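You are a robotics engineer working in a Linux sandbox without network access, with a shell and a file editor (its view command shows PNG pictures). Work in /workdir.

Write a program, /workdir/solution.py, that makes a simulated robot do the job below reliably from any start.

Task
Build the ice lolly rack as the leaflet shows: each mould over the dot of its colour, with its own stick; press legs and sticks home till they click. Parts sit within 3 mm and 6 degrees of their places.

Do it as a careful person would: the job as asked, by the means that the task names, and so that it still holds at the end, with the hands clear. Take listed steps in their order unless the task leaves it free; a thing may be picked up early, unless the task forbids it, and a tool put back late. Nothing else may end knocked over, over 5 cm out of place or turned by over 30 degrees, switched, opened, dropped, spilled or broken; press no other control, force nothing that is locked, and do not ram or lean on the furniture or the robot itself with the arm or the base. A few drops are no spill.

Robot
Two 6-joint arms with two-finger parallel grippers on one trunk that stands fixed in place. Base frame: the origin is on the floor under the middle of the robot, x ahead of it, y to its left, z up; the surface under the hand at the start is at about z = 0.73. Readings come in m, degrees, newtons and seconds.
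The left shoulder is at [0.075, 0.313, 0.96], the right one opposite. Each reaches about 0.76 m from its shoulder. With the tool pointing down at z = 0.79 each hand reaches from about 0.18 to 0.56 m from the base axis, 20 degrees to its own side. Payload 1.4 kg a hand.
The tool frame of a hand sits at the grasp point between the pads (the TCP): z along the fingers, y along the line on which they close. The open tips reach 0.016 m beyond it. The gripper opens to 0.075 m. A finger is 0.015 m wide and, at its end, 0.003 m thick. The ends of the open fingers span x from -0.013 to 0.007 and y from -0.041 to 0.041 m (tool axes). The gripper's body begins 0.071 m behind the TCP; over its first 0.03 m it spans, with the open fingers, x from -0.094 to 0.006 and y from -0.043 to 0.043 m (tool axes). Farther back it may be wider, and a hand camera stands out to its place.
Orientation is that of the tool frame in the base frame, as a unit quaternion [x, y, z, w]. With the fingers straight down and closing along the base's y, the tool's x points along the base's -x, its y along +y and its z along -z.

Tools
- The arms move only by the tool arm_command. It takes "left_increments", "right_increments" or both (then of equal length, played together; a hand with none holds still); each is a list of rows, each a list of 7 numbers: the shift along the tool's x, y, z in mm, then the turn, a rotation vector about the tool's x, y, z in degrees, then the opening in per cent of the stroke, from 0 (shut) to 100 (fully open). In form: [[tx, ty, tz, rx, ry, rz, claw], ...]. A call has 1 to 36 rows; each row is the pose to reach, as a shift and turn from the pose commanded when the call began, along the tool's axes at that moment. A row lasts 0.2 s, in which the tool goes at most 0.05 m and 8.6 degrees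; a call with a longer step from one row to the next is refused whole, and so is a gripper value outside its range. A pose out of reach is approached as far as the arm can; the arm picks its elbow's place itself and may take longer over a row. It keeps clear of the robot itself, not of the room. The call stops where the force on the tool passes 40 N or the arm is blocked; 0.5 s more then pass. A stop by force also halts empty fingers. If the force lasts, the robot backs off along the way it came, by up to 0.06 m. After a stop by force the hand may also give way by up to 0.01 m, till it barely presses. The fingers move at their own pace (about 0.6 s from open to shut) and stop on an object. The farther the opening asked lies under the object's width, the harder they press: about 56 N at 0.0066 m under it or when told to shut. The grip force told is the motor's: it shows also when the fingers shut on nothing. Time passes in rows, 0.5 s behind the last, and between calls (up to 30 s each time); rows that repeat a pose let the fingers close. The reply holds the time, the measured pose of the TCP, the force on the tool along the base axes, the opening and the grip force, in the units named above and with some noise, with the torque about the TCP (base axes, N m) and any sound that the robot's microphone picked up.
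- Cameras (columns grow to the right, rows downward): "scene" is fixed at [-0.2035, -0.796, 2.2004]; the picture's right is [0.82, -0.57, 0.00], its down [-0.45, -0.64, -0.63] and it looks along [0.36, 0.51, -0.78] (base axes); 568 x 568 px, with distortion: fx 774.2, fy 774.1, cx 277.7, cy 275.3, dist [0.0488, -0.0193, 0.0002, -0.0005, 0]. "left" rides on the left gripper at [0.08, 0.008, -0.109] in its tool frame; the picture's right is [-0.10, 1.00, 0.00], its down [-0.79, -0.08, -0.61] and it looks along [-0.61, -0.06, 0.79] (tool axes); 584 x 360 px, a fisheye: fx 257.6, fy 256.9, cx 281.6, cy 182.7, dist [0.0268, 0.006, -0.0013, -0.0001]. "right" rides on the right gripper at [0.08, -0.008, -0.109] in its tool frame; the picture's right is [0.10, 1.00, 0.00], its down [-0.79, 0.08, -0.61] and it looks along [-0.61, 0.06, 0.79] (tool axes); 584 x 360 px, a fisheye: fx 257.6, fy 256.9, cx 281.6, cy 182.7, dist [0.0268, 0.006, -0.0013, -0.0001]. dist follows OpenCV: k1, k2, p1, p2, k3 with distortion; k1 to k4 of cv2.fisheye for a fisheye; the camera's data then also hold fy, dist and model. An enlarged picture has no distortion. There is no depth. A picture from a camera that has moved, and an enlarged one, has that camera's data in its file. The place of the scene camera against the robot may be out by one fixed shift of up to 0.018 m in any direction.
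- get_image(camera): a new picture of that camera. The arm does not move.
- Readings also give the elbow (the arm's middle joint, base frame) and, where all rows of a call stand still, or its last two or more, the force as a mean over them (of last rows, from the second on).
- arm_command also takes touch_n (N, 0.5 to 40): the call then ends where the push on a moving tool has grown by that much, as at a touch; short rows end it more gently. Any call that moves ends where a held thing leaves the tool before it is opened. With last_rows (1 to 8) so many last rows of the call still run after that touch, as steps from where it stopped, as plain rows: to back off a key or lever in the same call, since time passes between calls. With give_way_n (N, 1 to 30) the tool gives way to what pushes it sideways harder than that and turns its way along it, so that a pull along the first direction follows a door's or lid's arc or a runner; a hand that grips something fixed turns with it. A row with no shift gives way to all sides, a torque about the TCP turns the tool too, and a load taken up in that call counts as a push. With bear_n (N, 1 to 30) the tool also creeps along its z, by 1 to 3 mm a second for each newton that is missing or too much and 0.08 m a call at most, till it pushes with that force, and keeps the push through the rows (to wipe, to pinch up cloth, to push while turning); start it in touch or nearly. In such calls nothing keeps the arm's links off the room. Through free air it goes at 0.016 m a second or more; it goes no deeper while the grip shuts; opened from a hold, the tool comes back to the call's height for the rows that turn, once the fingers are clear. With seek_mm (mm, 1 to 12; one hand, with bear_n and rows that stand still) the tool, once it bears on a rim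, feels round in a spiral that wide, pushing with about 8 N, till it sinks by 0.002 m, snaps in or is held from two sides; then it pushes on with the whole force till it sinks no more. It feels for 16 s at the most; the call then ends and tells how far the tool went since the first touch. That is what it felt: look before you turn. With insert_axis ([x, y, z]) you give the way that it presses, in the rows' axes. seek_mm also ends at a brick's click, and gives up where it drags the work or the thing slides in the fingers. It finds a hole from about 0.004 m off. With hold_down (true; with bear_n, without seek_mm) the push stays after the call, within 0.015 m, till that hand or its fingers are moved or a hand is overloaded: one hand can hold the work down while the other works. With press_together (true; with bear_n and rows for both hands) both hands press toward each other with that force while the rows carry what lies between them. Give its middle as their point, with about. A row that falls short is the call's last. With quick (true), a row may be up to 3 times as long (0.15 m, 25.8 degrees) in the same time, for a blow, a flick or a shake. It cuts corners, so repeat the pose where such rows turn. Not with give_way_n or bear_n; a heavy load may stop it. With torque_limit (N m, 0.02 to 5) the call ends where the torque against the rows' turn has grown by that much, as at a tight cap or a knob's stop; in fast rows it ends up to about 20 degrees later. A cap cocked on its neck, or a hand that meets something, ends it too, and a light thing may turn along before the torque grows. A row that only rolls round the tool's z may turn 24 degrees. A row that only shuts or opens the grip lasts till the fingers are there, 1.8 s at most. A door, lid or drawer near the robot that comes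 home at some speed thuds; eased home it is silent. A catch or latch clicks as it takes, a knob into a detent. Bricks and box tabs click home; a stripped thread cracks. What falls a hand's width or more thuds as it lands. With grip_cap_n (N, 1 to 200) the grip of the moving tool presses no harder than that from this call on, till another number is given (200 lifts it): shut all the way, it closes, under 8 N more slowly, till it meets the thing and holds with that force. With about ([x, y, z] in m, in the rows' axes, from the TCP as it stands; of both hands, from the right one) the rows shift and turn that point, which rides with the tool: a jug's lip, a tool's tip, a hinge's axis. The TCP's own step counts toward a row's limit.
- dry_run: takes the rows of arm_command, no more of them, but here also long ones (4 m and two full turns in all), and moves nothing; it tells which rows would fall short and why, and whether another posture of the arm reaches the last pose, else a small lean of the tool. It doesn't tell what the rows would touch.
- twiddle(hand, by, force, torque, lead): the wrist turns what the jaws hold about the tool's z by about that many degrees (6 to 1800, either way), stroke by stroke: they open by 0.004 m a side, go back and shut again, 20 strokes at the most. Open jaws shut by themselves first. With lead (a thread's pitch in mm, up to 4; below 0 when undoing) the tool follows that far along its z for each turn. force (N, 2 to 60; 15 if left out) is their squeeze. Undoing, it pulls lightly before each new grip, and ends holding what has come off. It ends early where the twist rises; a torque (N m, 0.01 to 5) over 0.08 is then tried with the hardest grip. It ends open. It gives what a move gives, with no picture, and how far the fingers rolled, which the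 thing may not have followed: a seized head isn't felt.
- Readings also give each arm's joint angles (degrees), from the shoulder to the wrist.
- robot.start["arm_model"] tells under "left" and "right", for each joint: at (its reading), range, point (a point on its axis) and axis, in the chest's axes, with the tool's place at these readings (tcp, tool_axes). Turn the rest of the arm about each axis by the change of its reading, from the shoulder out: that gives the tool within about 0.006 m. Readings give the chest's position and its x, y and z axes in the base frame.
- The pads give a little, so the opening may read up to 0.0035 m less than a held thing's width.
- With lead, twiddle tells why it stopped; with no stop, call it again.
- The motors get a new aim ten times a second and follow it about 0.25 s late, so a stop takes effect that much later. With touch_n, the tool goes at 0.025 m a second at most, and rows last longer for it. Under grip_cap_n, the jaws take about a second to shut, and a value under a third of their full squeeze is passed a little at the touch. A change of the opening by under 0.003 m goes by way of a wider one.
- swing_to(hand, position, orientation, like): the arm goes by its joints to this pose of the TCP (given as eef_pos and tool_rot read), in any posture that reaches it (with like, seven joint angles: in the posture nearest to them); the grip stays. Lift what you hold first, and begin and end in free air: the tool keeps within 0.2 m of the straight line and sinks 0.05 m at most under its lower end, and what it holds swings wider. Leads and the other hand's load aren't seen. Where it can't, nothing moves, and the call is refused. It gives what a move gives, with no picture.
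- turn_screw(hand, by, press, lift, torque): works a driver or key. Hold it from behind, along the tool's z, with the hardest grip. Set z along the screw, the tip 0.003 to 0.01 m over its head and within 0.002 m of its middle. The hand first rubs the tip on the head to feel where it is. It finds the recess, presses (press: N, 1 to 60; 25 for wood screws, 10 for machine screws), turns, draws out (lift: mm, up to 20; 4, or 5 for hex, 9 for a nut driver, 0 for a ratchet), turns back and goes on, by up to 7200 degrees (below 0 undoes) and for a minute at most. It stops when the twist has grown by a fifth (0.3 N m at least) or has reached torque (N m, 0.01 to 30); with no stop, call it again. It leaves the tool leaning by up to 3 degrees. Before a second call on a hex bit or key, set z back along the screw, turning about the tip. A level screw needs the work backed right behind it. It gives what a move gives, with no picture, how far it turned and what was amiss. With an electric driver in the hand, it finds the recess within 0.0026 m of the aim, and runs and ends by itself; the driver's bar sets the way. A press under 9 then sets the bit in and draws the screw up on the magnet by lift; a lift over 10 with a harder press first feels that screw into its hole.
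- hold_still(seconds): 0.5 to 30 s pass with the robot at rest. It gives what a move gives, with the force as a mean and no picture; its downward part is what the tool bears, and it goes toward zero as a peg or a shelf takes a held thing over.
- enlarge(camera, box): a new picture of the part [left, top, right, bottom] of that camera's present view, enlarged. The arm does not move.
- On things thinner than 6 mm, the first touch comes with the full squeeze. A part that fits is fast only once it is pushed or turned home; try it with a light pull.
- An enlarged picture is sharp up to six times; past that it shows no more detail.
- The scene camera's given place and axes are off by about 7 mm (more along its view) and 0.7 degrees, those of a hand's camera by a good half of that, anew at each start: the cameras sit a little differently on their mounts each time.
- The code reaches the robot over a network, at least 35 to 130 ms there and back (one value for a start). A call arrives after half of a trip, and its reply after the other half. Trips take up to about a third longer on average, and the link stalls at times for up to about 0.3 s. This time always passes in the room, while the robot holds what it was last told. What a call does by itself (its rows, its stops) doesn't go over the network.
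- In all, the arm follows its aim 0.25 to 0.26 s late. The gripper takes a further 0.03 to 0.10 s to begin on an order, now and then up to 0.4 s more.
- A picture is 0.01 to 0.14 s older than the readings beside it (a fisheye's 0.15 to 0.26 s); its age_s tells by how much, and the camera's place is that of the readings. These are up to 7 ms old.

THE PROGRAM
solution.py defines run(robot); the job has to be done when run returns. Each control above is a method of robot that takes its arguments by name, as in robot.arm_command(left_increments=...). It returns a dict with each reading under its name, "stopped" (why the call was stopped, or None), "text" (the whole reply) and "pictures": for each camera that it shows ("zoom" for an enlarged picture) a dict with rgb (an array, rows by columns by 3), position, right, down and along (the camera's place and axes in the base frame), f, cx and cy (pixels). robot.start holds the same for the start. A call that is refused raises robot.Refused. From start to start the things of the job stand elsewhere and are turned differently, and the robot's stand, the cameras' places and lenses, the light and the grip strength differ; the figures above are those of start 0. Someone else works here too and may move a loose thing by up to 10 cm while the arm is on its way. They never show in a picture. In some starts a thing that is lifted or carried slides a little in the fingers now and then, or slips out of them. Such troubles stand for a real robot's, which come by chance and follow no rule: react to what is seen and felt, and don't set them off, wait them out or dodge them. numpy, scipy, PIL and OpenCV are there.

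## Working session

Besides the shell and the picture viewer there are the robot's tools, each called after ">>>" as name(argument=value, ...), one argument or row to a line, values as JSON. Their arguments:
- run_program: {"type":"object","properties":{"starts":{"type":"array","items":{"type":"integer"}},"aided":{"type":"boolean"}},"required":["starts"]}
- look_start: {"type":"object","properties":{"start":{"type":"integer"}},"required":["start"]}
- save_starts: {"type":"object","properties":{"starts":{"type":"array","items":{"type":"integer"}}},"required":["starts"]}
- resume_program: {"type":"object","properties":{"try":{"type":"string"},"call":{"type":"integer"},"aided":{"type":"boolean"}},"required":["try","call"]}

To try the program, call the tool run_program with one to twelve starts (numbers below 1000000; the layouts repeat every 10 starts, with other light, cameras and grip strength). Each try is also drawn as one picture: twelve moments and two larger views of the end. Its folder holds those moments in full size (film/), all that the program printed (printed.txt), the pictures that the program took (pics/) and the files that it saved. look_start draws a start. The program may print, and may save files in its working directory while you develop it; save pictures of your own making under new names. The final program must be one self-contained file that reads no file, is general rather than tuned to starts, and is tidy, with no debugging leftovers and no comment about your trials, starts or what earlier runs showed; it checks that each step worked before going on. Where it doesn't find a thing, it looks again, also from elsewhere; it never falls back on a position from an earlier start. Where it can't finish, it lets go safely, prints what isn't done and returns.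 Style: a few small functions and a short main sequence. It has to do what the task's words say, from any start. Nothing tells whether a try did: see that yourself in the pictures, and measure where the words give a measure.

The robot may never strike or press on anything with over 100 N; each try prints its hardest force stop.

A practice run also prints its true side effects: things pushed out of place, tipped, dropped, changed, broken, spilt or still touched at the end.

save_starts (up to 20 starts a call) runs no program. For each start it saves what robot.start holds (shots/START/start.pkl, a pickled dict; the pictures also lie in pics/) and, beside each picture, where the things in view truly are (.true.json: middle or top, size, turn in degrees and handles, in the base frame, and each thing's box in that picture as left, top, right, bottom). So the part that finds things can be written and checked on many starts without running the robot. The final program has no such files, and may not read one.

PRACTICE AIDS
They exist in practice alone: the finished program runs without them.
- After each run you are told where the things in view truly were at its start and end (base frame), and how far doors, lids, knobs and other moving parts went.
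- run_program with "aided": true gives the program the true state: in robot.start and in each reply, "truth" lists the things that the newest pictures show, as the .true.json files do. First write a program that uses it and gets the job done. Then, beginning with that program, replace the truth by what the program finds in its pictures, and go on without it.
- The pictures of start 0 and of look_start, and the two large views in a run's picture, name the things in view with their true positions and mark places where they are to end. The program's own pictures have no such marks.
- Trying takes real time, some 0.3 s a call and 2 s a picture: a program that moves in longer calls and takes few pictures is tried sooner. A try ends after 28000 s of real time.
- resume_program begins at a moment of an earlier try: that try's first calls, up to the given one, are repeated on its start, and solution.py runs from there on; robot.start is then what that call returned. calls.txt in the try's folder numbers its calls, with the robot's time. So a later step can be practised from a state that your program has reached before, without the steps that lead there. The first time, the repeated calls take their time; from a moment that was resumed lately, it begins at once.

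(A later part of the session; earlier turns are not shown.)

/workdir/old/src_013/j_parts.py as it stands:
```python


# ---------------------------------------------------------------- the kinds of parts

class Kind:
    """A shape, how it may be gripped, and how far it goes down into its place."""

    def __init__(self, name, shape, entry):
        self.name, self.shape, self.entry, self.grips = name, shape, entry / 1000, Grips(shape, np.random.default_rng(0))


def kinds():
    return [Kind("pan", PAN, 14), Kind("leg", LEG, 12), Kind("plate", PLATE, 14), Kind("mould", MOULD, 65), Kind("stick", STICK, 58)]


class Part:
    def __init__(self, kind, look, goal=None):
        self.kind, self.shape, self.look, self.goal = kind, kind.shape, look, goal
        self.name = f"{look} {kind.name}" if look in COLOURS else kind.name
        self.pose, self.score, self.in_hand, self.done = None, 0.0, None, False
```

```bash
cd /workdir; cat src/f_arm.py src/g_room.py
```

```text
# ---------------------------------------------------------------- one arm, placed in the room by its own camera

class Trouble(Exception):
    """A step that did not work."""


class NoWay(Trouble):
    """A move that can't be planned."""


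STROKE = 0.075
# An arm's errors: six joint offsets, six joints' give under weight, the shoulder's pose and the camera's pose.
USUAL_ERRORS = np.r_[[0] * 6, 0, 0.045, 0.025, 0.35, 0.7, 0.7, 0, 0, 0, 0, -1, 0, [0] * 6]
ERROR_SPREAD = np.r_[1, 1, 1, 3, 3, 3, 0.01, 0.01, 0.01, 0.08, 0.12, 0.3, 30, 30, 10, 0.7, 0.7, 5, [4] * 3, [0.4] * 3]


class Arm:
    def __init__(self, room, hand):
        self.room, self.hand = room, hand
        self.errors, self.sightings, self.white = USUAL_ERRORS, [], np.full(3, 230, np.float32)
        self.opening, self.load, self.in_hand = STROKE, None, None
        start = room.robot.start
        self.aim = tool_of(hand, start)
        self.mount = inv(self.aim) @ camera_of(start["pictures"][hand])
        self.fisheye = View(start["pictures"][hand], pose())

    # ---- where the arm is

    @property
    def read(self):
        """The joint angles as the motors tell them."""
        reply = self.room.reply
        return (joints_of(self.hand, reply) + inverse(self.hand, tool_of(self.hand, reply))[0]) / 2

    def slack(self, q, errors):
        return errors[:6] + errors[6:12] * weight_torques(self.hand, q)

    def footing(self, errors):
        """The robot's frame in the room, as this arm's shoulder has it."""
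        shoulder = pose(SHOULDER[self.hand])
        return self.room.robot_pose @ shoulder @ nudge(errors[12:18]) @ inv(shoulder)

    def camera_at(self, read, errors):
        return self.footing(errors) @ forward(self.hand, read + self.slack(read, errors)) @ self.mount @ nudge(errors[18:])

    @property
    def q(self):
        """The true joint angles, with what the gears give under the arm's weight and its push."""
        read = self.read
        return read + self.slack(read, self.errors) - self.errors[6:12] * (inverse(self.hand, self.aim)[0] - read) / JOINT_GIVE

    @property
    def tool(self):
        return self.tool_at(self.q)

    @property
    def width(self):
        return self.room.reply[self.hand + "_opening"]

    def tool_at(self, q):
        return self.footing(self.errors) @ forward(self.hand, q)

    def solve(self, T):
        """The joint angles for tool poses in the room, and how many degrees they have to spare."""
        return inverse(self.hand, inv(self.footing(self.errors)) @ T, self.errors[:6])

    def calibrate(self):
        """Fit the arm's errors to all the camera poses from which it has seen the base."""
        read, seen, weight = (np.array(column) for column in zip(*self.sightings))

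        def misses(x):
            off = step_of(self.camera_at(read, USUAL_ERRORS + x * ERROR_SPREAD) @ inv(seen))
            return np.r_[(weight @ off[..., None]).ravel(), x]

        x = least_squares(misses, (self.errors - USUAL_ERRORS) / ERROR_SPREAD, loss="soft_l1", f_scale=3).x
        self.errors = USUAL_ERRORS + x * ERROR_SPREAD

    def balls(self, q=None, opening=None):
        """The arm's body as balls, for one posture or several."""
        q = self.q if q is None else q
        frames = self.footing(self.errors) @ np.array(link_frames(self.hand, q))
        fingers = finger_pair(self.width if opening is None else opening)
        return np.concatenate([carry_balls(frames[-1], fingers), carry_balls(frames[-1], PALM)]
                              + [carry_balls(frames[k], balls) for k, balls in LINK_BALLS.items()], -2)

    @property
    def other(self):
        return next(arm for arm in self.room.arms if arm is not self)

    @property
    def stand(self):
        return [(self.footing(self.errors), STAND)]

    def room_for(self, q, most=0.03):
        """How far the arm and what it holds keep from everything else in these postures."""
        balls = self.balls(q, max(self.opening, self.width))
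        if self.load:
            balls = np.concatenate([balls, carry_balls(self.tool_at(q) @ self.in_hand, self.load.shape.balls)], -2)
        return clearance(balls, self.room.things(self.load) + self.stand, self.other.balls(), most)

    # ---- moves

    def command(self, aims, **options):
        """Send the motors through poses of the tool that lie a row apart."""
        claw = 100 * np.clip(self.opening / STROKE, 0, 1)
        for k in range(0, len(aims), 18):
            rows = [[round(float(value), 3) for value in (*row, claw)] for row in step_of(inv(self.aim) @ aims[k:k + 18])]
            reply = self.room.call("arm_command", **{self.hand + "_increments": rows}, **options)
            self.aim = tool_of(self.hand, reply) if reply["stopped"] else self.aim @ nudge(rows[-1][:6])
            if reply["stopped"]:
                note("STOPPED", self.hand, reply["stopped"], self.width)
                if self.load and self.opening == 0 and self.width < 0.001:
                    self.lose()
                raise Trouble(f"the {self.hand} arm was stopped: {reply['stopped']}")

    def lose(self):
        """Note that the load has fallen, and look for it under the hand next."""
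        part, self.load = self.load, None
        T = self.tool @ self.in_hand
        part.pose, part.score = shifted(T, -carry(T, part.shape.middle) * Z), 0.0
        raise Trouble(f"the {part.name} has left the hand")

    def follow(self, postures):
        """Go through postures that lie a row apart."""
        aims = forward(self.hand, postures - self.slack(postures - self.slack(postures, self.errors), self.errors))
        self.command(np.vstack([line(a, b, 0.045, 8.4) for a, b in zip([self.aim, *aims], [*aims, aims[-1]])]))

    def trace(self, poses, step=0.01):
        """Move the tool straight from pose to pose."""
        corners = [self.tool, *poses]
        self.follow(self.solve(np.vstack([line(a, b, step) for a, b in zip(corners, corners[1:])]))[0])

    def settle(self, T, within=0.001):
        """Make up for the joints' friction, so that the tool gets to a pose."""
        trim = np.zeros(6)
        for _ in range(3):
            if gap(self.tool, T)[0] > within:
                trim = (trim + 0.8 * (self.solve(T)[0] - self.q)).clip(-0.7, 0.7)
                self.follow(self.solve(T[None])[0] + trim)

    def push(self, T, point, force, rows):
        """Aim so far beyond the pose T that, held up there, a point of the tool's frame pushes with a force."""
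        q, aim = self.solve(T)[0], inverse(self.hand, self.aim)[0]
        torques = push_torques(self.hand, q, point, force @ self.footing(self.errors)[:3, :3])
        self.follow(np.linspace(aim + self.slack(aim, self.errors), q + (JOINT_GIVE + self.errors[6:12]) * torques, rows + 1)[1:])

    def set_opening(self, opening, **options):
        self.opening = min(opening, STROKE)
        self.command(np.array([self.aim] * 3), **options)

    def sweep(self, a, b):
        """Postures, a row apart, along the straight way of the joints."""
        way = np.linspace(a, b, int(np.abs(b - a).max()) + 2)
        far, angle = gap(*(forward(self.hand, part) for part in (way[:-1], way[1:])))
        rows = np.r_[0, np.cumsum(np.maximum(far / 0.028, angle / 7).clip(0.1))]
        share = np.interp(np.linspace(0, rows[-1], int(rows[-1]) + 2), rows, np.linspace(0, 1, len(way)))
        return a + share[1:, None] * (b - a)

    def route(self, goal, margin):
        """Postures that lead to the goal without touching anything, by two turning points at the most."""
        start = self.q
        ends = np.array([start, goal])
        end_room, end_place = self.room_for(ends, margin), self.tool_at(ends)[:, :3, 3]

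        def clear(a, b):
            way = np.linspace(a, b, 2 * len(self.sweep(a, b)) + 1)
            away = cdist(self.tool_at(way)[:, :3, 3], end_place)
            return all(self.room_for(way, margin) >= np.minimum((end_room - 0.003 + 0.15 * away).min(1), margin))

        if clear(start, goal):
            return [goal]
        random = self.room.random
        points = np.linspace(start, goal, 600) + random.normal(size=(600, 6)) * random.uniform(5, 45, (600, 1))
        points = points[self.solve(self.tool_at(points))[1] > 5]
        points = points[(self.room_for(points, margin) >= margin) & (points > JOINT_MIN + 8).all(1)
                        & (points < JOINT_MAX - 8).all(1) & (points[:, 2] > 30)]
        firsts, lasts = [], []
        for point in points[np.argsort(cdist(points, ends).sum(1))][:120]:
            first, last = clear(start, point), clear(point, goal)
            if first and last:
                return [point, goal]
            firsts, lasts = firsts + [point] * first, lasts + [point] * last
        for first, last in sorted(((a, b) for a in firsts for b in lasts), key=lambda ab: length(ab[0] - ab[1]))[:80]:
            if clear(first, last):
                return [first, last, goal]
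        raise NoWay(f"the {self.hand} arm finds no free way")

    def travel(self, goal, margin=0.02):
        """Go through free air to a posture."""
        corners = [self.q] + self.route(goal, margin)
        self.follow(np.vstack([self.sweep(a, b) for a, b in zip(corners, corners[1:])]))
        self.aim = self.aim @ nudge(0.25 * step_of(inv(self.aim) @ tool_of(self.hand, self.room.reply)))

    def park(self):
        goal = np.array([55 * SIDE[self.hand], -20, 100, 80, 0, 0.0])
        if np.abs(self.q - goal).max() > 10:
            self.travel(goal)

    # ---- looking

    def look(self, points=None):
        """A picture by the hand's camera: all of it, or enlarged round some points."""
        self.room.call("hold_still", seconds=0.5)
        if points is None:
            picture = self.room.call("get_image", camera=self.hand)["pictures"][self.hand]
        else:
            pixels, size = self.fisheye.lens(carry(inv(self.camera_at(self.read, self.errors)), points)), self.fisheye.size
            low, high = pixels.min(0).clip(0, size - 60), pixels.max(0)
            frame = [int(value) for value in (*low, *high.clip(low + 60, size))]
            picture = self.room.call("enlarge", camera=self.hand, box=frame)["pictures"]["zoom"]
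        return self.view_of(picture)

    def view_of(self, picture):
        return View(picture, self.camera_at(self.read, self.errors), np.vstack([self.balls(), self.other.balls()]), self.white)

    def lookouts(self, middle, distances, margin=0.025, steepness=0.45):
        """Free postures with the camera aimed at a point past the fingers, and the camera's places."""
        turns = shifted(ANY_TURNS, middle)
        turns = turns[turns[:, 2, :3] @ CLEAR_SIGHT < -steepness]
        sight = turns[:, :3, :3] @ CLEAR_SIGHT
        eyes = middle - sight * self.room.random.uniform(*distances, (len(turns), 1))
        q, spare = self.solve(shifted(turns, eyes - middle - turns[:, :3, :3] @ self.mount[:3, 3]))
        keep = np.flatnonzero(spare > 6)[:500]
        keep = keep[self.room_for(q[keep], margin) >= margin] if len(keep) else keep
        return q[keep], eyes[keep]


ANY_TURNS = np.array([pose(turn=R) for R in Rotation.random(9000, 1).as_matrix()])
CLEAR_SIGHT = unit(np.array([-0.28, 0, 1]))


# ---------------------------------------------------------------- the workplace

class Room:
    """The robot, its arms and the parts, all in the frame that the rack's base has at the start."""

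    def __init__(self, robot):
        self.robot, self.reply, self.random = robot, robot.start, np.random.default_rng(0)
        self.robot_pose, self.fixed, self.parts, self.sounds = pose(), [], [], ""
        self.arms = [Arm(self, hand) for hand in SIDE]

    def call(self, name, **arguments):
        try:
            reply = getattr(self.robot, name)(**arguments)
        except self.robot.Refused as refusal:
            raise Trouble(f"{name} was refused: {refusal}") from refusal
        self.reply = {**self.reply, **reply}
        self.sounds += " ".join(line for line in reply["text"].splitlines() if line.startswith("heard"))
        return self.reply

    def things(self, *but):
        """Everything that stands in the room or is held, as (pose, shape)."""
        for arm in self.arms:
            if arm.load:
                arm.load.pose = arm.tool @ arm.in_hand
        return self.fixed + [(part.pose, part.shape) for part in self.parts if part.pose is not None and part not in but]

    def move_rack(self, change):
        """Shift the base and all that sits on it, keeping it level."""
        base = change @ self.parts[0].pose
        for part in self.parts:
            if part.done:
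                part.pose = pose(base[:3, 3], (0, 0, turn_of(base)[2])) @ part.seat


def base_in(view, low, high, degrees):
    """The pose of the base in a picture, how much of its outline shows there, and how sure the pose is."""
    starts = guesses(BASE, "white", [view], spin(2, np.arange(-degrees, degrees + 1, 3)), low, high, 8)
    starts = [T @ pose((0, y, 0)) for y in (0, 0.03, -0.03) for T in starts]
    return best_fit(BASE, "white", starts, [view], [25, 25, 25, 6, 6, 6], reaches=(0.008, 0.016))


def find_base(room):
    """Put the room's frame on the base, looking from several places if need be."""
    room.fixed = [(pose(), Shape([box((0, 1000), (-1000, 1000), (600, 860))]))]
    for x, y in ((0.33, 0.0), (0.3, 0.15), (0.25, -0.1)):
        for arm in room.arms:
            arm.other.park()
            arm.travel(arm.solve(pose((x, y * SIDE[arm.hand], 1.02)) @ spin(1, -8) @ POINTING_DOWN)[0])
            T, score, _ = base_in(arm.look(), (0.25, -0.3, 0.75), (0.65, 0.3, 0.75), 45)
            if score > 0.8:
                room.robot_pose = inv(pose((*T[:2, 3], 0.759), (0, 0, turn_of(T)[2])))
                room.fixed = GROUND + WOODWORK + PALE_THINGS + UNSEEN_PARTS
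                return
    raise Trouble("the rack's base is not to be seen")


def sight_base(arm, doubt):
    """Look at the base from where the hand is, and add that to the arm's calibration."""
    view = arm.look(BASE.corners + doubt * np.sign(BASE.corners))
    T, score, information = best_fit(BASE, "white", [pose()], [view], [25, 25, 25, 6, 6, 6], reaches=(0.008, 0.016))
    if score < 0.9:
        T, score, information = base_in(view, (-0.06, -0.06, -0.009), (0.06, 0.06, -0.009), 12)
    if score > 0.8:
        spread = inv(information + 1e-4 * np.eye(6)) + np.diag([0.3, 0.3, 0.3, 0.06, 0.06, 0.06]) ** 2
        arm.sightings.append((arm.read, inv(T) @ view.T, np.linalg.cholesky(inv(spread)).T))
        arm.calibrate()
        arm.white = np.median(sample(view.smooth, view.pixels(carry(T, ring((75, 255), 8, 0)[0]))[None])[0], 0)
    return view, score


def calibrate_arm(arm, count=11):
    """Look at the base from postures that differ as much as can be."""
    arm.other.park()
    tried = []
    while len(arm.sightings) < count:
        known = len(arm.sightings) > 2
        q, _ = arm.lookouts(np.zeros(3), (0.24, 0.36), 0.06 if known else 0.09, 0.6 if known else 0.9)
        if not len(q) or len(tried) > 2 * count:
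            raise Trouble(f"the {arm.hand} camera does not get enough good pictures of the base")
        tried.append(q[cdist(q, tried).min(1).argmax() if known else length(q - arm.q).argmin() if not tried
                       else np.abs(cdist(q, tried).min(1) - 50).argmin()])
        with contextlib.suppress(NoWay):
            arm.travel(tried[-1], 0.06)
            sight_base(arm, 0.015 if known else 0.04)


def survey(arm):
    """Pictures from above of the arm's half of the table."""
    arm.other.park()
    arm.set_opening(0.004)
    views = []
    for k, y in enumerate((0.03, 0.22, 0.4) if arm.hand == "left" else (-0.05, -0.23, -0.41, -0.59)):
        for x in (-0.11, 0.05, 0.2)[::(-1) ** k]:
            middle = np.array([x, y, BOARD_Z / 1000])
            q, eyes = arm.lookouts(middle, (0.28, 0.34), 0.04)
            if len(q):
                with contextlib.suppress(NoWay):
                    arm.travel(q[np.argmin(length(q - arm.q) / 600 + length(unit(eyes - middle) - Z))], 0.04)
                    views.append(arm.look())
    return views


def dot_colours(views):
    """The colours of the dots on the base, from its +y end on."""
    dots = np.array([[[(DOT_X + dx, y + dy, 0) for dx in (-2, 0, 2) for dy in (-2, 0, 2)] for y in HOLE_Y]]) / 1000
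    votes = np.array([evidence(colour, showing(views, np.zeros(3), 0.45), dots)[0].mean(1) for colour in COLOURS])
    return [list(COLOURS)[k] for k in linear_sum_assignment(-votes.T)[1]]
```

```bash
cd /workdir; cat src/h_find.py src/i_plan.py src/j_parts.py
```

```text
# ---------------------------------------------------------------- finding the parts

def attitudes(tilts, rolls, step):
    return np.array([spin(2, yaw) @ spin(0, tilt) @ spin(2, roll) for tilt in tilts
                     for roll in (rolls if tilt % 180 else [0]) for yaw in range(0, 360 if tilt % 180 else 180, step)])


LYING_FLAT = attitudes([0], [0], 3)
ANY_WAY_UP = attitudes((0, 18, 65, 85, 104, 122, 180), (0, 45, 90, 135), 15)
TABLE_LOW, TABLE_HIGH = np.array([-0.21, -0.74, -0.022]), np.array([0.32, 0.475, 0.04])


def showing(views, point, within=0.6):
    """The pictures that have a point in them, nearest first."""
    views = [view for view in views if (np.abs(view.pixels(point) / view.size - 0.5) < 0.55).all()
             and length(point - view.T[:3, 3]) < within]
    return sorted(views, key=lambda view: length(point - view.T[:3, 3]))


def recognise(room, part, views, low=TABLE_LOW, high=TABLE_HIGH):
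    """The pose at which the pictures show a part inside a box, and the share of its outline that they show."""
    shape, things, best = part.shape, room.things(part), (None, 0.0)
    alike = [(other.pose, other.shape) for other in room.parts if other is not part and other.pose is not None
             and (other.look == part.look or part.look not in COLOURS)] + ([] if part.look in COLOURS else PALE_THINGS)
    blotted = [view.without(alike).without(things[len(GROUND):], part.look) for view in views]
    for spot in [None] if shape.rim else hot_spots(part.look, blotted, low, high, 6):
        if shape.rim:
            starts = guesses(shape, part.look, blotted, LYING_FLAT, (*low[:2], -0.017), (*high[:2], -0.003), 6, things, 0.007)
        else:
            starts = guesses(shape, part.look, showing(blotted, spot), ANY_WAY_UP, spot - 0.03, spot + 0.03, 9, things)
        for T in starts:
            near = showing(views, carry(T, shape.middle))[:7]
            T, score, _ = fit(shape, part.look, T, near, [10, 10, 10, 12, 12, 12], 0.008, things)
            score *= ramp(abs(clearance(carry_balls(T[None], shape.balls), things)[0]), 0.02, 0.006)
            if score > best[1]:
                best = T, score
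        if best[1] > 0.62:
            break
    return best


def refit(room, part, views, spread):
    """The best pose near the one that the part is thought to have, and the share of its outline that shows there."""
    starts = [part.pose] + [part.pose @ pose((0, 0, 0.07), (180, 0, 0))] * (part.shape is LEG)
    return best_fit(part.shape, part.look, starts, views, [spread] * 6, room.things(part), (0.006,), 1)[:2]


def find_parts(room, views, high=TABLE_HIGH):
    """Find in pictures of the whole table each loose part that is not where it was."""
    loose = sorted((part for part in room.parts if not part.done), key=lambda part: (part.look not in COLOURS, -part.shape.radius))
    for part in loose:
        if part.pose is not None and refit(room, part, showing(views, carry(part.pose, part.shape.middle))[:7], 4)[1] < 0.45:
            part.pose, part.score = None, 0.0
    for least in (0.45, 0.25):
        for part in loose:
            if part.score < 0.65:
                T, part.score = recognise(room, part, views, high=high)
                part.pose = T if part.score > least else None


def close_views(arm, points, count, but=None, margin=0.02, steepness=0.5):
    """Enlarged pictures of some points, from directions that differ."""
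    middle, things, other = (points.min(0) + points.max(0)) / 2, arm.room.things(but), arm.other.balls()
    size = length(points - middle).max()
    q, eyes = (column[:150] for column in arm.lookouts(middle, (0.14 + 0.7 * size, 0.23 + 0.7 * size), margin, steepness))
    sights = unit(eyes - middle)
    marks = points[thinned(points, size / 3)] + 0.003 * Z
    cost = 3 * np.array([(hidden(things, eye, marks, 0) | shaded(other, eye, marks)).mean() for eye in eyes]) - 0.3 * sights[:, 2]
    views = []
    for _ in range(3 * count):
        if len(views) < count and len(q):
            k = np.argmin(cost + length(q - arm.q) / 300)
            cost += 3 * (0.8 - length(sights - sights[k])).clip(0)
            with contextlib.suppress(NoWay):
                arm.travel(q[k])
                views.append(arm.look(points + 0.015 * unit(points - middle)))
    return views


def inspect(room, part):
    """Look at a part from close by, and round there if it isn't where it was. Tells if it was found."""
    shape, middle = part.shape, carry(part.pose, part.shape.middle)
    arm = room.arms[int(carry(inv(room.robot_pose), middle)[1] < 0)]
    arm.other.park()
    if arm.opening > 0.03:
        arm.set_opening(0.02)
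    views = close_views(arm, shape.points(part.pose), 2, part)
    T, score = refit(room, part, views, 7)
    note("inspect", score, view=views[0] if views else None, draw=[(part.pose if T is None else T, shape)])
    for reach, enough in ((0.02, 0.8), (0.13, 0.6)):
        if score < enough and views:
            if reach > 0.1:
                views += close_views(arm, middle + 0.11 * np.c_[OCTAGON, np.zeros(8)], 3, part)
            low, high = np.maximum(middle - reach, TABLE_LOW), middle + (reach, reach, 0.03)
            T, score = max((T, score), recognise(room, part, views, low, high), key=lambda found: found[1])
            note("inspect wider", reach, score, view=views[-1], draw=[(part.pose if T is None else T, shape)])
    part.pose, part.score = (T, score) if score > 0.55 else (None, 0.0)
    return part.pose is not None


def locate(room, part):
    """Make sure where a loose part is, looking over the whole table if need be."""
    if part.pose is None or not inspect(room, part):
        find_parts(room, survey(room.arms[0]) + survey(room.arms[1]), TABLE_HIGH + 0.07 * Z)
        if part.pose is None or not inspect(room, part):
            raise Trouble(f"the {part.name} is not to be seen")


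def find_rack(arm):
    """Look for the rack round the place where it was."""
    room, base = arm.room, arm.room.parts[0]
    views = close_views(arm, BASE.points(base.pose, 0.08), 3, base, steepness=0.7)
    middle, best = carry(base.pose, BASE.middle), (None, 0.0)
    for T in guesses(BASE, "white", views, spin(2, turn_of(base.pose)[2] + np.arange(-45, 46, 3)), middle - (0.11, 0.11, 0), middle + (0.11, 0.11, 0), 12):
        on_it = [(T @ part.seat, part.shape) for part in room.parts[1:] if part.done]
        best = max(best, fit(BASE, "white", T, views, [20, 20, 1, 0.2, 0.2, 6], 0.012, on_it)[:2], key=lambda found: found[1])
    note("find rack", best[1], view=views[0], draw=[(best[0], BASE)])
    if best[1] > 0.5:
        room.move_rack(best[0] @ inv(base.pose))


# ---------------------------------------------------------------- grips

HALF_TURNS = spin(2, [0, 180])
PAD_POINT = np.array([0.001, 0, 0.010])


def pad_points():
    """Points (x, z) on a finger's inner face, counted from the pad's point, in mm."""
    x, z = lattice((-59, -39), (7, 15), 2).reshape(-1, 2).T
    return np.c_[x, z][x >= np.interp(z, (-38, -22, 16), (-56, -37, -3))] - 1000 * PAD_POINT[::2]


def hand_balls(T, opening):
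    """The balls of a gripper alone."""
    return np.concatenate([carry_balls(T, finger_pair(opening)), carry_balls(T, PALM)], -2)


def backed(T, by):
    """The tool pose T drawn back along the fingers."""
    return T @ pose((0, 0, -by))


class Grips:
    """The ways to grip a shape.

    A grip is seven numbers: the axis of closing (0 for y, 1 for x), which way round the hand is, the place of
    the pads on that face (two, in mm), the angle from which the fingers come, and two angles of skew.
    """

    def __init__(self, shape, random):
        self.shape, self.pad = shape, pad_points()
        self.low = np.floor(1000 * shape.corners.min(0)).astype(int) - 3
        high = np.ceil(1000 * shape.corners.max(0)).astype(int) + 3
        solid = np.array([shape.distance(slab / 1000) < 1e-5 for slab in lattice(self.low, high, 1)])
        self.faces = [solid.sum(1), solid.sum(0)]
        spots = [(axis, *(cell + self.low[[axis, 2]])) for axis, face in enumerate(self.faces)
                 for cell in np.argwhere((face > 0) & (face < 64))]
        axis, u, z = np.array(spots)[random.integers(len(spots), size=12000)].T
        numbers = np.c_[axis, random.integers(2, size=len(u)), u, z, random.uniform(0, 360, len(u)), 0 * u, 0 * u]
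        T, width, cost = self.make(numbers)
        keep = np.flatnonzero(cost < 1.5)[:4000]
        for by in (0, 0.02, 0.05):
            keep = keep[clearance(hand_balls(backed(T[keep], by), width[keep] + 0.012), [(pose(), shape)]) > 0.002]
        self.numbers = numbers[keep]
        best = keep[np.argsort(cost[keep])]
        best = best[thinned(np.c_[numbers[best, :2] * 99, numbers[best, 2:4] / (shape.radius * 400), numbers[best, 4] / 15], 1)]
        self.T, self.width, self.cost, self.shared = T[best], width[best], cost[best], {}

    def make(self, numbers):
        """The tool poses in the shape's frame, the widths gripped and the costs."""
        axis, flip, u, z, angle, roll, yaw = numbers.T
        square = shifted(spin(1, angle) @ spin(2, 180 * flip), np.c_[u, 0 * u, z] / 1000)
        covered = np.rint(self.pad @ np.swapaxes(square[:, :3:2, :3:2], 1, 2) + np.c_[u, z][:, None]).astype(int)
        most, least = np.zeros((2,) + covered.shape[:2])
        for k, face in enumerate(self.faces):
            cells = tuple(np.moveaxis((covered[axis == k] - self.low[[k, 2]]).clip(0, np.array(face.shape) - 1), -1, 0))
            most[axis == k], least[axis == k] = ndimage.maximum_filter(face, 3)[cells], face[cells]
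        width = most.max(1)
        touch = (least >= width[:, None] - 2) & (least > 0) & (self.pad[:, 1] > -22)
        count = touch.sum(1) + 1e-6
        spread = np.sqrt((touch @ (self.pad ** 2).sum(1) / count - ((touch @ self.pad / count[:, None]) ** 2).sum(1)).clip(0.01))
        lever = length((touch[..., None] * covered).sum(1) / count[:, None] / 1000 - (0, self.shape.middle[2]))
        skew = np.hypot(roll, yaw)
        cost = 2.5 / count + (0.5 + 2 * lever * self.shape.radius / 0.003) / spread + (skew / 25) ** 2 + (skew > 28) * 9 + (width > 63) * 9
        T = spin(2, 90 * axis) @ square @ spin(0, roll) @ spin(2, yaw) @ pose(-PAD_POINT)
        return T, (width - 0.5) / 1000, cost

    def beside(self, grip, width):
        """The cost of each grip for a second hand, while one hand has the part by this grip."""
        key = grip.round(4).tobytes()
        if key not in self.shared:
            first = np.vstack([hand_balls(grip, width), hand_balls(grip, width + 0.011), hand_balls(backed(grip, 0.025), width + 0.011)])
            free, space = np.arange(len(self.T)), np.full(len(self.T), 0.012)
            for by, wider in ((0, 0.011), (0, 0), (0.025, 0.011)):
                second = hand_balls(backed(self.T[free], by), self.width[free] + wider)
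                space[free] = np.minimum(space[free], clearance(second, [], first, 0.012))
                free = free[space[free] > 0.003]
            self.shared[key] = np.where(space > 0.003, 1.5 + self.cost + 0.005 / space.clip(0.003), 99)
        return self.shared[key]


def opening_for(width, numbers):
    return np.minimum(width + 0.011 + 0.0005 * np.hypot(numbers[..., 5], numbers[..., 6]), STROKE)


def tightness(spare, space):
    """The cost of a posture near the joints' ends or near an obstacle; over 10 where it can't be taken."""
    lack = (1.5 - spare).clip(0) / 3 + (0.001 - space).clip(0) * 1000
    return np.where(lack > 0, 10 + lack, (3 / spare.clip(1) + 0.003 / space.clip(0.001) - 0.3).clip(0))


def pose_costs(arm, T, opening, things):
    """The cost of each of several tool poses."""
    q, spare = arm.solve(T)
    space, able = np.full(len(T), -0.03), np.flatnonzero(spare > -20)
    if len(able):
        balls = arm.balls(q[able], np.broadcast_to(opening, len(T))[able])
        space[able] = clearance(balls, things + arm.stand, most=0.015)
    return tightness(spare, space)


def place_costs(arm, part, grips, width):
    """For each of the part's two ways round and each grip, the cost of putting it in its place."""
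    costs, things = [], arm.room.things(part)
    for turn in HALF_TURNS:
        T = part.goal @ turn @ grips
        cost = 0.8 * (1 + T[:, 2, 2]) + ramp(arm.solve(T)[0][:, 2], 60, 30) + pose_costs(arm, T, width + 0.008, things)
        for other, opening in ((shifted(T, (part.kind.entry + 0.02) * Z), width), (backed(T, 0.04), width + 0.008)):
            able = cost < 10
            more = pose_costs(arm, other[able], np.broadcast_to(opening, len(T))[able], things)
            cost[able] += np.where(more < 10, 0.3 * more, more)
        costs.append(cost)
    return np.array(costs)


def pick_grips(arm, part, things):
    """Grips with which the arm can take hold of the part, and their costs, cheapest first."""
    grips, random = part.kind.grips, arm.room.random
    tried = np.tile(grips.numbers, (3, 1))
    tried[len(grips.numbers):, 5:] = random.normal(0, 12, (2 * len(grips.numbers), 2))
    numbers, costs = np.zeros((0, 7)), np.zeros(0)
    for scale in (1.5, 1.5, 1, 1, 0.6, 0.6, 0.3):
        T, width, cost = grips.make(tried)
        T, spare = part.pose @ T, arm.solve(part.pose @ T)[1]
        keep = np.flatnonzero((cost < 3) & (spare > -20) & (T[:, 2, 2] < 0.3))[:2500]
        if not len(keep):
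            break
        opening = opening_for(width[keep], tried[keep])
        cost = cost[keep] + pose_costs(arm, T[keep], opening, things + [(part.pose, part.shape)])
        numbers, costs = np.vstack([numbers, tried[keep]]), np.r_[costs, cost]
        order = np.argsort(costs)
        order = order[np.sort(thinned(numbers[order, :5] / (0.1, 0.1, 400 * part.shape.radius, 400 * part.shape.radius, 20), 1))][:80]
        numbers, costs = numbers[order], costs[order]
        tried = numbers[np.minimum(*random.integers(len(numbers), size=(2, 500)))]
        tried = tried + scale * random.normal(size=tried.shape) * (0, 0, 2, 2, 5, 5, 5)
    return numbers, costs


def onward_costs(arm, part):
    """The cost of bringing the part to its place once the arm has it, for each grip, with one handover at the most."""
    grips = part.kind.grips
    own, others = (place_costs(hand, part, grips.T, grips.width).min(0) for hand in (arm, arm.other))
    best = np.argsort(others + grips.cost)[:120:3]
    passed = [grips.beside(grips.T[k], grips.width[k]) - grips.cost + grips.cost[k] + others[k] for k in best]
    return np.minimum(own, np.min(passed, 0))


def meeting(giver, grip, width):
    """A pose in the air at which the giver's load can be taken with a grip, or None."""
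    room, taker, part = giver.room, giver.other, giver.load
    places = carry(room.robot_pose, room.random.uniform((0.2, -0.22, 0.86), (0.46, 0.22, 1.08), (3, len(ANY_TURNS), 3)))
    poses = shifted(ANY_TURNS, places).reshape(-1, 4, 4)
    ends = [(giver, inv(giver.in_hand), 0), (taker, grip, 0), (taker, grip, 0.06), (giver, inv(giver.in_hand), 0.05)]
    for arm, T, by in ends:
        poses = poses[arm.solve(backed(poses @ T, by))[1] > 5]
    postures = [arm.solve(backed(poses @ T, by)) for arm, T, by in ends]
    cost = sum(3 / spare + ramp(q[:, 2], 60, 30) for q, spare in postures) + 4 * poses[:, 2, 3]
    cost += length(postures[0][0] - giver.q) / 300 + ramp(np.abs(carry(inv(part.goal), poses[:, :3, 3])[:, 0]), 0.1, 0.06)
    things = room.things(part)
    for k in np.argsort(cost)[:150]:
        given, taken, coming, going = (arm.balls(q[k], wide) for (arm, _, _), (q, _), wide in zip(
            ends, postures, np.array([giver.width, width, width, giver.width]) + 0.011))
        bodies = np.vstack([given, taken, coming, going, carry_balls(poses[k], part.shape.balls)])
        apart = min(clearance(a[None, 2 * len(FINGER):], [], b[2 * len(FINGER):])[0] for a, b in ((given, taken), (given, coming), (going, taken)))
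        if apart > 0.015 and clearance(bodies[None], things + giver.stand)[0] > 0.025:
            return poses[k]


# ---------------------------------------------------------------- the kinds of parts

class Kind:
    """A shape, the ways to grip it, and how it goes into its place.

    entry is how far it goes down in all, and snug how much of that is a close fit. nose is the place (y, z) in the
    shape that meets its seat first. tilt is how it is held meanwhile, in degrees about x and y.
    """

    def __init__(self, name, shape, look, entry=0, snug=0, nose=(0, 0), tilt=(0, 0), clicks=False):
        self.name, self.shape, self.look, self.tilt, self.clicks = name, shape, look, np.array(tilt), clicks
        self.entry, self.snug, self.nose = entry / 1000, snug / 1000, np.array([0, *nose]) / 1000

    def grips(self):
        return Grips(self.shape, np.random.default_rng(0))


class Part:
    """A part, its seat in the base's frame, and the part that it goes onto."""

    def __init__(self, kind, onto=None, y=0, z=0, colour=None):
        self.kind, self.shape, self.look = kind, kind.shape, colour or kind.look
        self.name = f"{colour} {kind.name}" if colour else kind.name
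        self.onto, self.seat = onto, pose((0, y / 1000, z / 1000))
        self.pose, self.score, self.done, self.failures = None, 0.0, False, 0

    @property
    def goal(self):
        return self.onto.goal @ inv(self.onto.seat) @ self.seat if self.onto else self.pose


def leaflet_steps(colours):
    """The parts for each step of the leaflet, given the colours of the dots."""
    base = Part(Kind("base", BASE, "white"))
    base.pose, base.score, base.done = pose(), 1.0, True
    pan = Part(Kind("pan", PAN, "grey", 12.5, 12.5, (0, 0), (1.5, 5)), base, 0, -12.5)
    leg = Kind("leg", LEG, "grey", 12, 12, (0, -12), (8, 5), clicks=True)
    plate = Part(Kind("plate", PLATE, "white", 14, 14, (SLOT_Y, -6), (-7, -5)), base, 0, 76)
    mould = Kind("mould", MOULD, None, 65)
    stick = Kind("stick", STICK, None, 58, 5.8, (0, -5.8), (3, 4), clicks=True)
    moulds = [Part(mould, plate, y, 76, colour) for y, colour in zip(HOLE_Y, colours)]
    sticks = [Part(stick, onto, y, 91, onto.look) for y, onto in zip(HOLE_Y, moulds)]
    return [[base], [pan], [Part(leg, base, y, 0) for y in (SLOT_Y, -SLOT_Y)], [plate], moulds, sticks]
```

```bash
cd /workdir; cat src/k_moves.py src/l_place.py src/m_main.py
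```

```text
# ---------------------------------------------------------------- taking hold and letting go

def way_out(arm, T, opening, things, load=None):
    """Two poses by which the tool gets from T into free air, with a load of balls in its frame; or None."""
    back = -T[:3, 2]
    homeward = unit((carry(arm.footing(arm.errors), SHOULDER[arm.hand]) - T[:3, 3]) * (1, 1, 0))
    first = back if load is None else Z
    sides = unit(BEVELS[BEVELS[:, 2] >= 0] + 0.15 * Z)
    plain = [(0.035 * first, 0.03 * then) for then in (first, Z, unit(Z + homeward))]
    winding = [(far * way, 0.06 * then) for way in (first, back, unit(back + Z), *sides) for far in (0.012, 0.03, 0.06)
               for then in (Z, unit(Z + homeward), back)]
    for legs in (np.array(plain), np.array(winding)):
        share = np.array([0, 0.08, 0.2, 0.35, 0.5, 0.65, 0.8, 1])[:, None]
        shifts = np.concatenate([share * legs[:, :1], legs[:, :1] + share[2:] * legs[:, 1:]], 1)
        poses = shifted(T, shifts)
        q, spare = arm.solve(poses)
        bodies = [arm.balls(q, opening)] + ([] if load is None else [carry_balls(poses, load)])
        good, roomy = (spare > 1).all(1), 0
        for balls in bodies:
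            space = clearance(balls, things + arm.stand, arm.other.balls(), 0.015)
            good &= (space >= np.minimum(space[:, :1], 0.003) - 0.0006).all(1) & (space[:, -1] > 0.006)
            roomy += np.sqrt(space.clip(0)).mean(1)
        if good.any():
            k = np.argmax(np.where(good, roomy + 0.02 * unit(legs[:, 0]) @ first, -1))
            return poses[k, [len(share) - 1, -1]]


def withdraw(arm):
    """Draw the hand, with what it holds, into free air."""
    load = arm.load and carry_balls(arm.in_hand, arm.load.shape.balls)
    way = way_out(arm, arm.tool, max(arm.opening, arm.width), arm.room.things(arm.load), load)
    arm.trace([shifted(arm.tool, 0.04 * Z) if arm.load else backed(arm.tool, 0.04)] if way is None else way, 0.009)


def let_go(arm, wider=0.009):
    """Open the fingers a little and draw the hand away."""
    arm.set_opening(arm.width + wider)
    arm.load.pose = arm.load.goal if arm.load.done else arm.tool @ arm.in_hand
    arm.load = None
    withdraw(arm)


def watch(arm, *more):
    """Measure with the other hand's camera how the load lies in the hand. Returns the pictures, which show more points too."""
    part, T = arm.load, arm.tool @ arm.in_hand
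    views = close_views(arm.other, np.vstack([part.shape.points(T), *more]), 2, part, 0.04, 0.15)
    if len(views) < 2:
        views.append(arm.look(part.shape.points(T, 0.015)))
    slips = [arm.tool @ pose(PAD_POINT) @ nudge((x, 0, z, 0, turn, 0)) @ pose(-PAD_POINT) @ arm.in_hand
             for turn in (0, 10, -10, 25, -25, 45, -45, 70, -70) for x, z in ((0, 0), (0, 8), (8, 0), (-8, 0))]
    found, score, _ = best_fit(part.shape, part.look, slips, views, [5] * 6, arm.room.things(part), (0.006,), 0.72)
    for view in views: note("watch", score, step_of(inv(arm.tool) @ found @ inv(arm.in_hand)) if score else "", arm.width, view=view, draw=[(T if found is None else found, part.shape)])
    if score < 0.45:
        if arm.width < 0.001:
            arm.lose()
        raise Trouble(f"the {part.name} is not seen well in the hand")
    arm.in_hand = inv(arm.tool) @ found
    return views


def grasp(arm, part, grip, width, way_in, square):
    """Go to a part, see just where it is, and shut the fingers on it. square is the grip without its skew."""
    planned = part.pose
    arm.travel(arm.solve(way_in[1])[0])
    view = arm.look(part.shape.points(planned, 0.014))
    T, score, _ = best_fit(part.shape, part.look, [planned], [view], [1.5] * 6, arm.room.things(part), (0.005, 0.008), 0.7)
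    note("pre-grasp", score, step_of(inv(planned) @ T) if score else "", view=view, draw=[(planned if T is None else T, part.shape)])
    if score < 0.4:
        raise Trouble(f"the {part.name} is no longer where it was")
    arm.trace([T @ inv(planned) @ way_in[0], T @ grip], 0.007)
    arm.settle(T @ grip, 0.0015)
    miss, opening = step_of(inv(arm.tool) @ T @ grip), arm.opening
    if length(miss[:3]) < 6:
        arm.set_opening(0)
    note("gripped", miss, arm.width, width)
    if length(miss[:3]) >= 6 or abs(arm.width - width) > 0.005:
        arm.set_opening(opening)
        arm.trace(T @ inv(planned) @ way_in, 0.007)
        raise Trouble(f"the fingers have missed the {part.name}")
    arm.load, arm.in_hand = part, nudge(miss * (1, 0, 1, 0, 1, 0)) @ inv(square)
    return T @ inv(planned)


def pick_up(arm, part, numbers):
    """Pick a part up with a grip. Returns False, with nothing touched, if there is no way to it."""
    arm.other.park()
    things = arm.room.things(part)
    (grip, square), (width, _), _ = part.kind.grips.make(numbers * np.array([[1] * 7, [1] * 5 + [0] * 2]))
    opening, T = opening_for(width, numbers), part.pose @ grip
    way_in = way_out(arm, T, opening, things + [(part.pose, part.shape)])
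    lift = way_out(arm, T, width, things if part.failures < 2 else arm.room.fixed, carry_balls(inv(grip), part.shape.balls))
    if way_in is None or lift is None:
        return False
    arm.set_opening(opening)
    try:
        arm.route(arm.solve(way_in[1])[0], 0.02)
    except NoWay:
        return False
    arm.trace(grasp(arm, part, grip, width, way_in, square) @ lift, 0.009)
    return True


def fetch(room, part):
    """Pick the part up in the way that suits the rest of its journey best. A hard one is left for later at first."""
    options, grips = [], part.kind.grips
    for arm in room.arms:
        numbers, costs = pick_grips(arm, part, room.things(part))
        able = np.flatnonzero(costs < (10 if part.failures else 2.5))[:40]
        if len(able):
            T, width, _ = grips.make(numbers[able] * (1, 1, 1, 1, 1, 0, 0))
            onward = place_costs(arm, part, T, width).min(0)
            if (costs[able] + onward).min() > costs[0] + 2.5:
                after = onward_costs(arm.other, part)
                onward = np.minimum(onward, [(grips.beside(*grip) + after).min() for grip in zip(T, width)])
            options += zip(costs[able] + onward, [arm] * len(able), numbers[able])
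    for cost, arm, numbers in sorted(options, key=lambda option: option[0])[:20]:
        note("try", arm.hand, cost, numbers)
        if cost < 20 and pick_up(arm, part, numbers):
            return arm
    raise NoWay(f"neither hand can get at the {part.name}")


def hand_over(giver, grip, width, T):
    """Pass the load at the pose T to the other hand, which takes it with a grip; not so if it has slid in the fingers."""
    taker, part, before = giver.other, giver.load, giver.in_hand
    if clearance(giver.balls(giver.solve(T @ inv(before))[0])[None], [], taker.balls(), 0.1)[0] < 0.1:
        taker.park()
    giver.travel(giver.solve(T @ inv(before))[0])
    taker.set_opening(width + 0.012)
    watch(giver)
    far, angle = gap(before, giver.in_hand)
    if far > 0.004 or angle > 6:
        return giver
    part.pose = giver.tool @ giver.in_hand
    grasp(taker, part, grip, width, np.array([backed(part.pose @ grip, by) for by in (0.03, 0.06)]), grip)
    let_go(giver, 0.012)
    return taker


def ready_hand(arm):
    """Pass the load from hand to hand till it is held so that it can go into its place."""
    part, grips = arm.load, arm.load.kind.grips
    for _ in range(7):
        grip, width = inv(arm.in_hand), arm.width + 0.001
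        own = place_costs(arm, part, grip[None], np.array([width])).min()
        passed = grips.beside(grip, width) + onward_costs(arm.other, part) if own > 3 else np.zeros(0)
        better = [k for k in np.argsort(passed)[:30] if passed[k] < (own - 0.5 if own < 10 else 20)]
        meetings = ((k, meeting(arm, grips.T[k], grips.width[k])) for k in better)
        k, T = next(((k, T) for k, T in meetings if T is not None), (None, None))
        note("own", arm.hand, own, "pass", None if k is None else (passed[k], grips.width[k], step_of(grips.T[k]), step_of(T)))
        if T is None and own < 10:
            return arm
        if T is None:
            break
        arm = hand_over(arm, grips.T[k], grips.width[k], T)
        dump(arm.room, "passed " + part.name)
    raise NoWay(f"the {part.name} can't be brought into a fitting grip")


def put_down(arm):
    """Lay the load on a free spot of the board."""
    room, shape = arm.room, arm.load.shape
    arm.other.park()
    poses = ANY_WAY_UP[room.random.integers(len(ANY_WAY_UP), size=9000)] @ pose(-shape.middle)
    height = -shape.points(poses)[..., 2].min(1)
    poses = shifted(poses, np.c_[room.random.uniform((-0.16, -0.4), (0.05, 0.4), (len(poses), 2)), height + BOARD_Z / 1000 + 0.001])
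    keep = np.flatnonzero(arm.solve(shifted(poses, 0.05 * Z) @ inv(arm.in_hand))[1] > 3)
    keep = keep[np.argsort(height[keep])[:1500]]
    space = clearance(carry_balls(poses[keep], shape.balls), room.things(arm.load)[len(GROUND):], most=0.04)
    cost = pose_costs(arm, poses[keep] @ inv(arm.in_hand), arm.width + 0.009, room.things(arm.load))
    T = poses[keep[np.argmin(cost + 100 * height[keep] + 0.05 / space.clip(0.001))]] @ inv(arm.in_hand)
    arm.travel(arm.solve(shifted(T, 0.05 * Z))[0])
    arm.trace([T], 0.007)
    let_go(arm)


# ---------------------------------------------------------------- putting a part in its place

CORNERS = np.array([(1, 1), (-1, -1), (1, -1), (-1, 1)])
ASIDE, SUNK = 0.0035, 0.005
SIDE_FORCES = np.array([(0, 0), (0.7, 0.7), (1.4, 1.4), (2, 2), (2, -1.5), (2.5, 2.5)])


def held_at(arm, nose, shift, turn=(0, 0, 0)):
    """The tool's pose with the load's nose shifted from its place, and the load turned about the nose."""
    return arm.load.goal @ pose(nose + shift, turn) @ pose(-nose) @ inv(arm.in_hand)


def offset(arm, nose, T=None):
    """How far the load's nose is from its place, now or with the tool at T."""
    return carry(inv(arm.load.goal) @ (arm.tool if T is None else T) @ arm.in_hand, nose) - nose


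def push(arm, nose, T, force, rows):
    arm.push(T, carry(arm.in_hand, nose), arm.load.goal[:3, :3] @ force, rows)


def feel_in(arm, nose, low, inside, toward):
    """Lower the tool to the pose low, then draw the nose sideways till it sinks to the pose inside. Tells if it did."""
    arm.trace([low], 0.0025)
    show("low", arm, nose)
    for force in SIDE_FORCES * toward:
        push(arm, nose, inside, (*force, -2.5), 4)
        show("feel %s" % force, arm, nose)
        off = offset(arm, nose) - offset(arm, nose, inside)
        if off[2] < 0.0018 or (off[:2] * toward).max() > 0.005:
            break
    return off[2] < 0.0018


def leading(kind, corner):
    """The nose and the turn with which a part goes toward a corner of its seat."""
    return kind.nose * (1, -corner[1], 1), np.r_[kind.tilt * corner[::-1] * (-1, 1), 0]


def easy_corners(arm):
    """The corners of the seat, those first toward which the arm tilts the load most easily."""
    kind, poses = arm.load.kind, []
    for corner in CORNERS:
        nose, turn = leading(kind, corner)
        poses += [held_at(arm, nose, (*(-ASIDE * corner), height), turn) for height in (kind.snug, kind.entry + 0.008)]
    return CORNERS[np.argsort(pose_costs(arm, np.array(poses), arm.width, arm.room.things(arm.load)).reshape(4, 2).sum(1))]


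def ease_in(arm, corner):
    """Dip a corner of the tilted load into its seat, and draw it to the seat's sides. Tells if it sank in."""
    kind = arm.load.kind
    nose, turn = leading(kind, corner)
    above, over, low = (held_at(arm, nose, (*(-ASIDE * corner), height), turn)
                        for height in (kind.entry + 0.01, kind.snug + 0.007, kind.snug - 0.003))
    arm.trace([above, over], 0.006)
    show("over", arm, nose)
    if not feel_in(arm, nose, low, held_at(arm, nose, (0, 0, kind.snug - SUNK), turn), corner):
        return False
    if not nose[1]:
        return True
    # The plate now hangs on one leg, and its other end is let down in the same way.
    first, span = np.r_[offset(arm, nose)[:2], 0.004], 2 * abs(nose[1])
    over, low, inside = (held_at(arm, nose, first, np.r_[np.degrees((height - first[2]) / span), 0, np.degrees(aside / span) * corner[0]] * corner[1] + turn * Y)
                         for height, aside in ((kind.snug + 0.007, ASIDE), (kind.snug - 0.003, ASIDE), (kind.snug - SUNK, 0)))
    arm.trace([over], 0.004)
    show("over 2", arm, nose * (1, -1, 1))
    return feel_in(arm, nose * (1, -1, 1), low, inside, corner * (1, -1))


def press_home(arm):
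    """Set the load upright and press it down, harder and harder if it is to click. Tells if it is home."""
    room, kind = arm.room, arm.load.kind
    nose = kind.nose * Z
    push(arm, nose, held_at(arm, nose, offset(arm, nose)), -1.5 * Z, 7)
    show("upright", arm, nose)
    for force in (4, 8, 12, 17, 23, 30) if kind.clicks else (3, 5):
        if "snap" not in room.sounds and (force < 10 or offset(arm, nose)[2] < 0.005):
            push(arm, nose, held_at(arm, nose, offset(arm, nose)), -force * Z, 4)
            show("press %g" % force, arm, nose)
    return "snap" in room.sounds if kind.clicks else offset(arm, nose)[2] < 0.003


def line_up(arm):
    """Hold the load over its place, and measure both with the other hand's camera."""
    room, part, onto = arm.room, arm.load, arm.load.onto
    q = arm.solve(held_at(arm, np.zeros(3), (part.kind.entry + 0.022) * Z))[0]
    if clearance(arm.balls(q)[None], [], arm.other.balls(), 0.04)[0] < 0.035:
        arm.other.park()
    arm.travel(q)
    seat = part.shape.points(part.goal, 0.015)
    views = watch(arm, seat[seat[:, 2] > onto.shape.points(onto.pose)[:, 2].max() - 0.02])
    starts = [onto.pose @ pose((x, y, 0)) for x, y in [(0, 0), *(0.009 * OCTAGON)]]
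    T, score, _ = best_fit(onto.shape, onto.look, starts, views, [4, 4, 1, 0.05, 0.05, 0.5 if onto.shape.rim else 0.05],
                           room.things(onto), (0.006,), 0.6)
    for view in views: note("onto", score, step_of(inv(onto.pose) @ T) if score else "", view=view, draw=[(onto.pose if T is None else T, onto.shape)])
    if score < 0.4:
        find_rack(arm.other)
        raise Trouble(f"the {onto.name} is no longer where it was")
    room.move_rack(T @ inv(onto.pose))


def put_in(arm):
    """Bring the load into its place and let go of it there."""
    room, part, kind = arm.room, arm.load, arm.load.kind
    costs = place_costs(arm, part, inv(arm.in_hand)[None], np.array([arm.width]))[:, 0]
    arm.in_hand = arm.in_hand @ HALF_TURNS[costs.argmin()]
    for attempt in range(4):
        line_up(arm)
        if place_costs(arm, part, inv(arm.in_hand)[None], np.array([arm.width]))[0, 0] > 13:
            raise Trouble(f"the {part.name} has slid in the fingers")
        dump(room, "above " + part.name)
        room.sounds = ""
        if not kind.snug:
            arm.trace([held_at(arm, kind.nose, height * Z) for height in (kind.entry + 0.01, 0.001)], 0.007)
        part.done = (not kind.snug or ease_in(arm, easy_corners(arm)[attempt])) and press_home(arm) or "snap" in room.sounds
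        push(arm, kind.nose, arm.tool, np.zeros(3), 5)
        show("relaxed", arm, kind.nose * Z)
        if part.done:
            return let_go(arm)
        arm.trace([shifted(arm.tool, (kind.entry + 0.02 - offset(arm, kind.nose * Z)[2]) * Z)], 0.006)
    raise Trouble(f"the {part.name} does not go into its place")


def sits(room, part, views):
    """Whether the pictures show the part in its place."""
    T, score, _ = fit(part.shape, part.look, part.goal, views, [1] * 6, 0.004, room.things(part))
    note("sits", part.name, score, step_of(inv(part.goal) @ T), view=views[0], draw=[(T, part.shape)])
    return score > 0.35 and gap(T, part.goal)[0] < 0.005


# ---------------------------------------------------------------- the job

def take_stock(room):
    """Calibrate the arms, read the dots and find the parts. Returns the steps of the leaflet."""
    find_base(room)
    views = []
    for arm in room.arms:
        calibrate_arm(arm)
        views += survey(arm)
    steps = leaflet_steps(dot_colours(views))
    room.fixed, room.parts = GROUND + WOODWORK + PALE_THINGS, sum(steps, [])
    find_parts(room, views)
    note([(part.name, round(float(part.score), 2)) for part in room.parts])
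    dump(room, "surveyed")
    return steps


def bring(room, part):
    """Take a part from wherever it is to its place, and see that it sits there."""
    arm = next((arm for arm in room.arms if arm.load is part), None)
    if arm is None:
        locate(room, part)
        arm = fetch(room, part)
        dump(room, "held " + part.name)
    arm = ready_hand(arm)
    put_in(arm)
    points = part.shape.points(part.goal)
    if not sits(room, part, [arm.other.look(part.shape.points(part.goal, 0.015))]):
        arm.other.park()
        find_rack(arm)
        part.done = sits(room, part, close_views(arm, points, 2, part))
    if not part.done:
        raise Trouble(f"the {part.name} does not sit in its place")
    dump(room, "done " + part.name)


def get_clear(room, keep):
    """After a step that failed, bring the hands into free air, and lay down what they hold unless it is to be kept."""
    for arm in sorted(room.arms, key=lambda arm: arm.load is not None):
        with contextlib.suppress(Trouble):
            if arm.load and (arm.load.done or arm.other.load):
                let_go(arm)
            elif arm.room_for(arm.q[None], 0.02)[0] < 0.012:
                withdraw(arm)
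            if arm.load and not keep:
                put_down(arm)


def do_step(room, parts):
    """Fit the parts of one step. One that makes trouble is tried again, after the others unless it is in a hand."""
    waiting = [part for part in parts if part.onto and part.onto.done and not part.done]
    while waiting:
        part = waiting.pop(0)
        note("=====", part.name, part.failures)
        try:
            bring(room, part)
        except Trouble as trouble:
            print(f"{trouble}.")
            note("TROUBLE", trouble)
            part.failures += 1
            get_clear(room, keep=part.failures % 3 > 0)
            if part.failures < 9 and not part.done:
                waiting.insert(0 if any(arm.load for arm in room.arms) else len(waiting), part)


def build(room, steps):
    for step in steps:
        do_step(room, step)
        if not any(part.done for part in step) or (len(step) < 3 and not all(part.done for part in step)):
            return


def run(robot):
    room = Room(robot)
    try:
        build(room, take_stock(room))
    except Trouble as trouble:
        print(f"{trouble}.")
    get_clear(room, keep=False)
    for arm in room.arms:
        with contextlib.suppress(Trouble):
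            arm.park()
    missing = [part.name for part in room.parts if not part.done] if room.parts else ["all parts"]
    print("Not in place: " + ", ".join(missing) + "." if missing else "The rack is built.")
```

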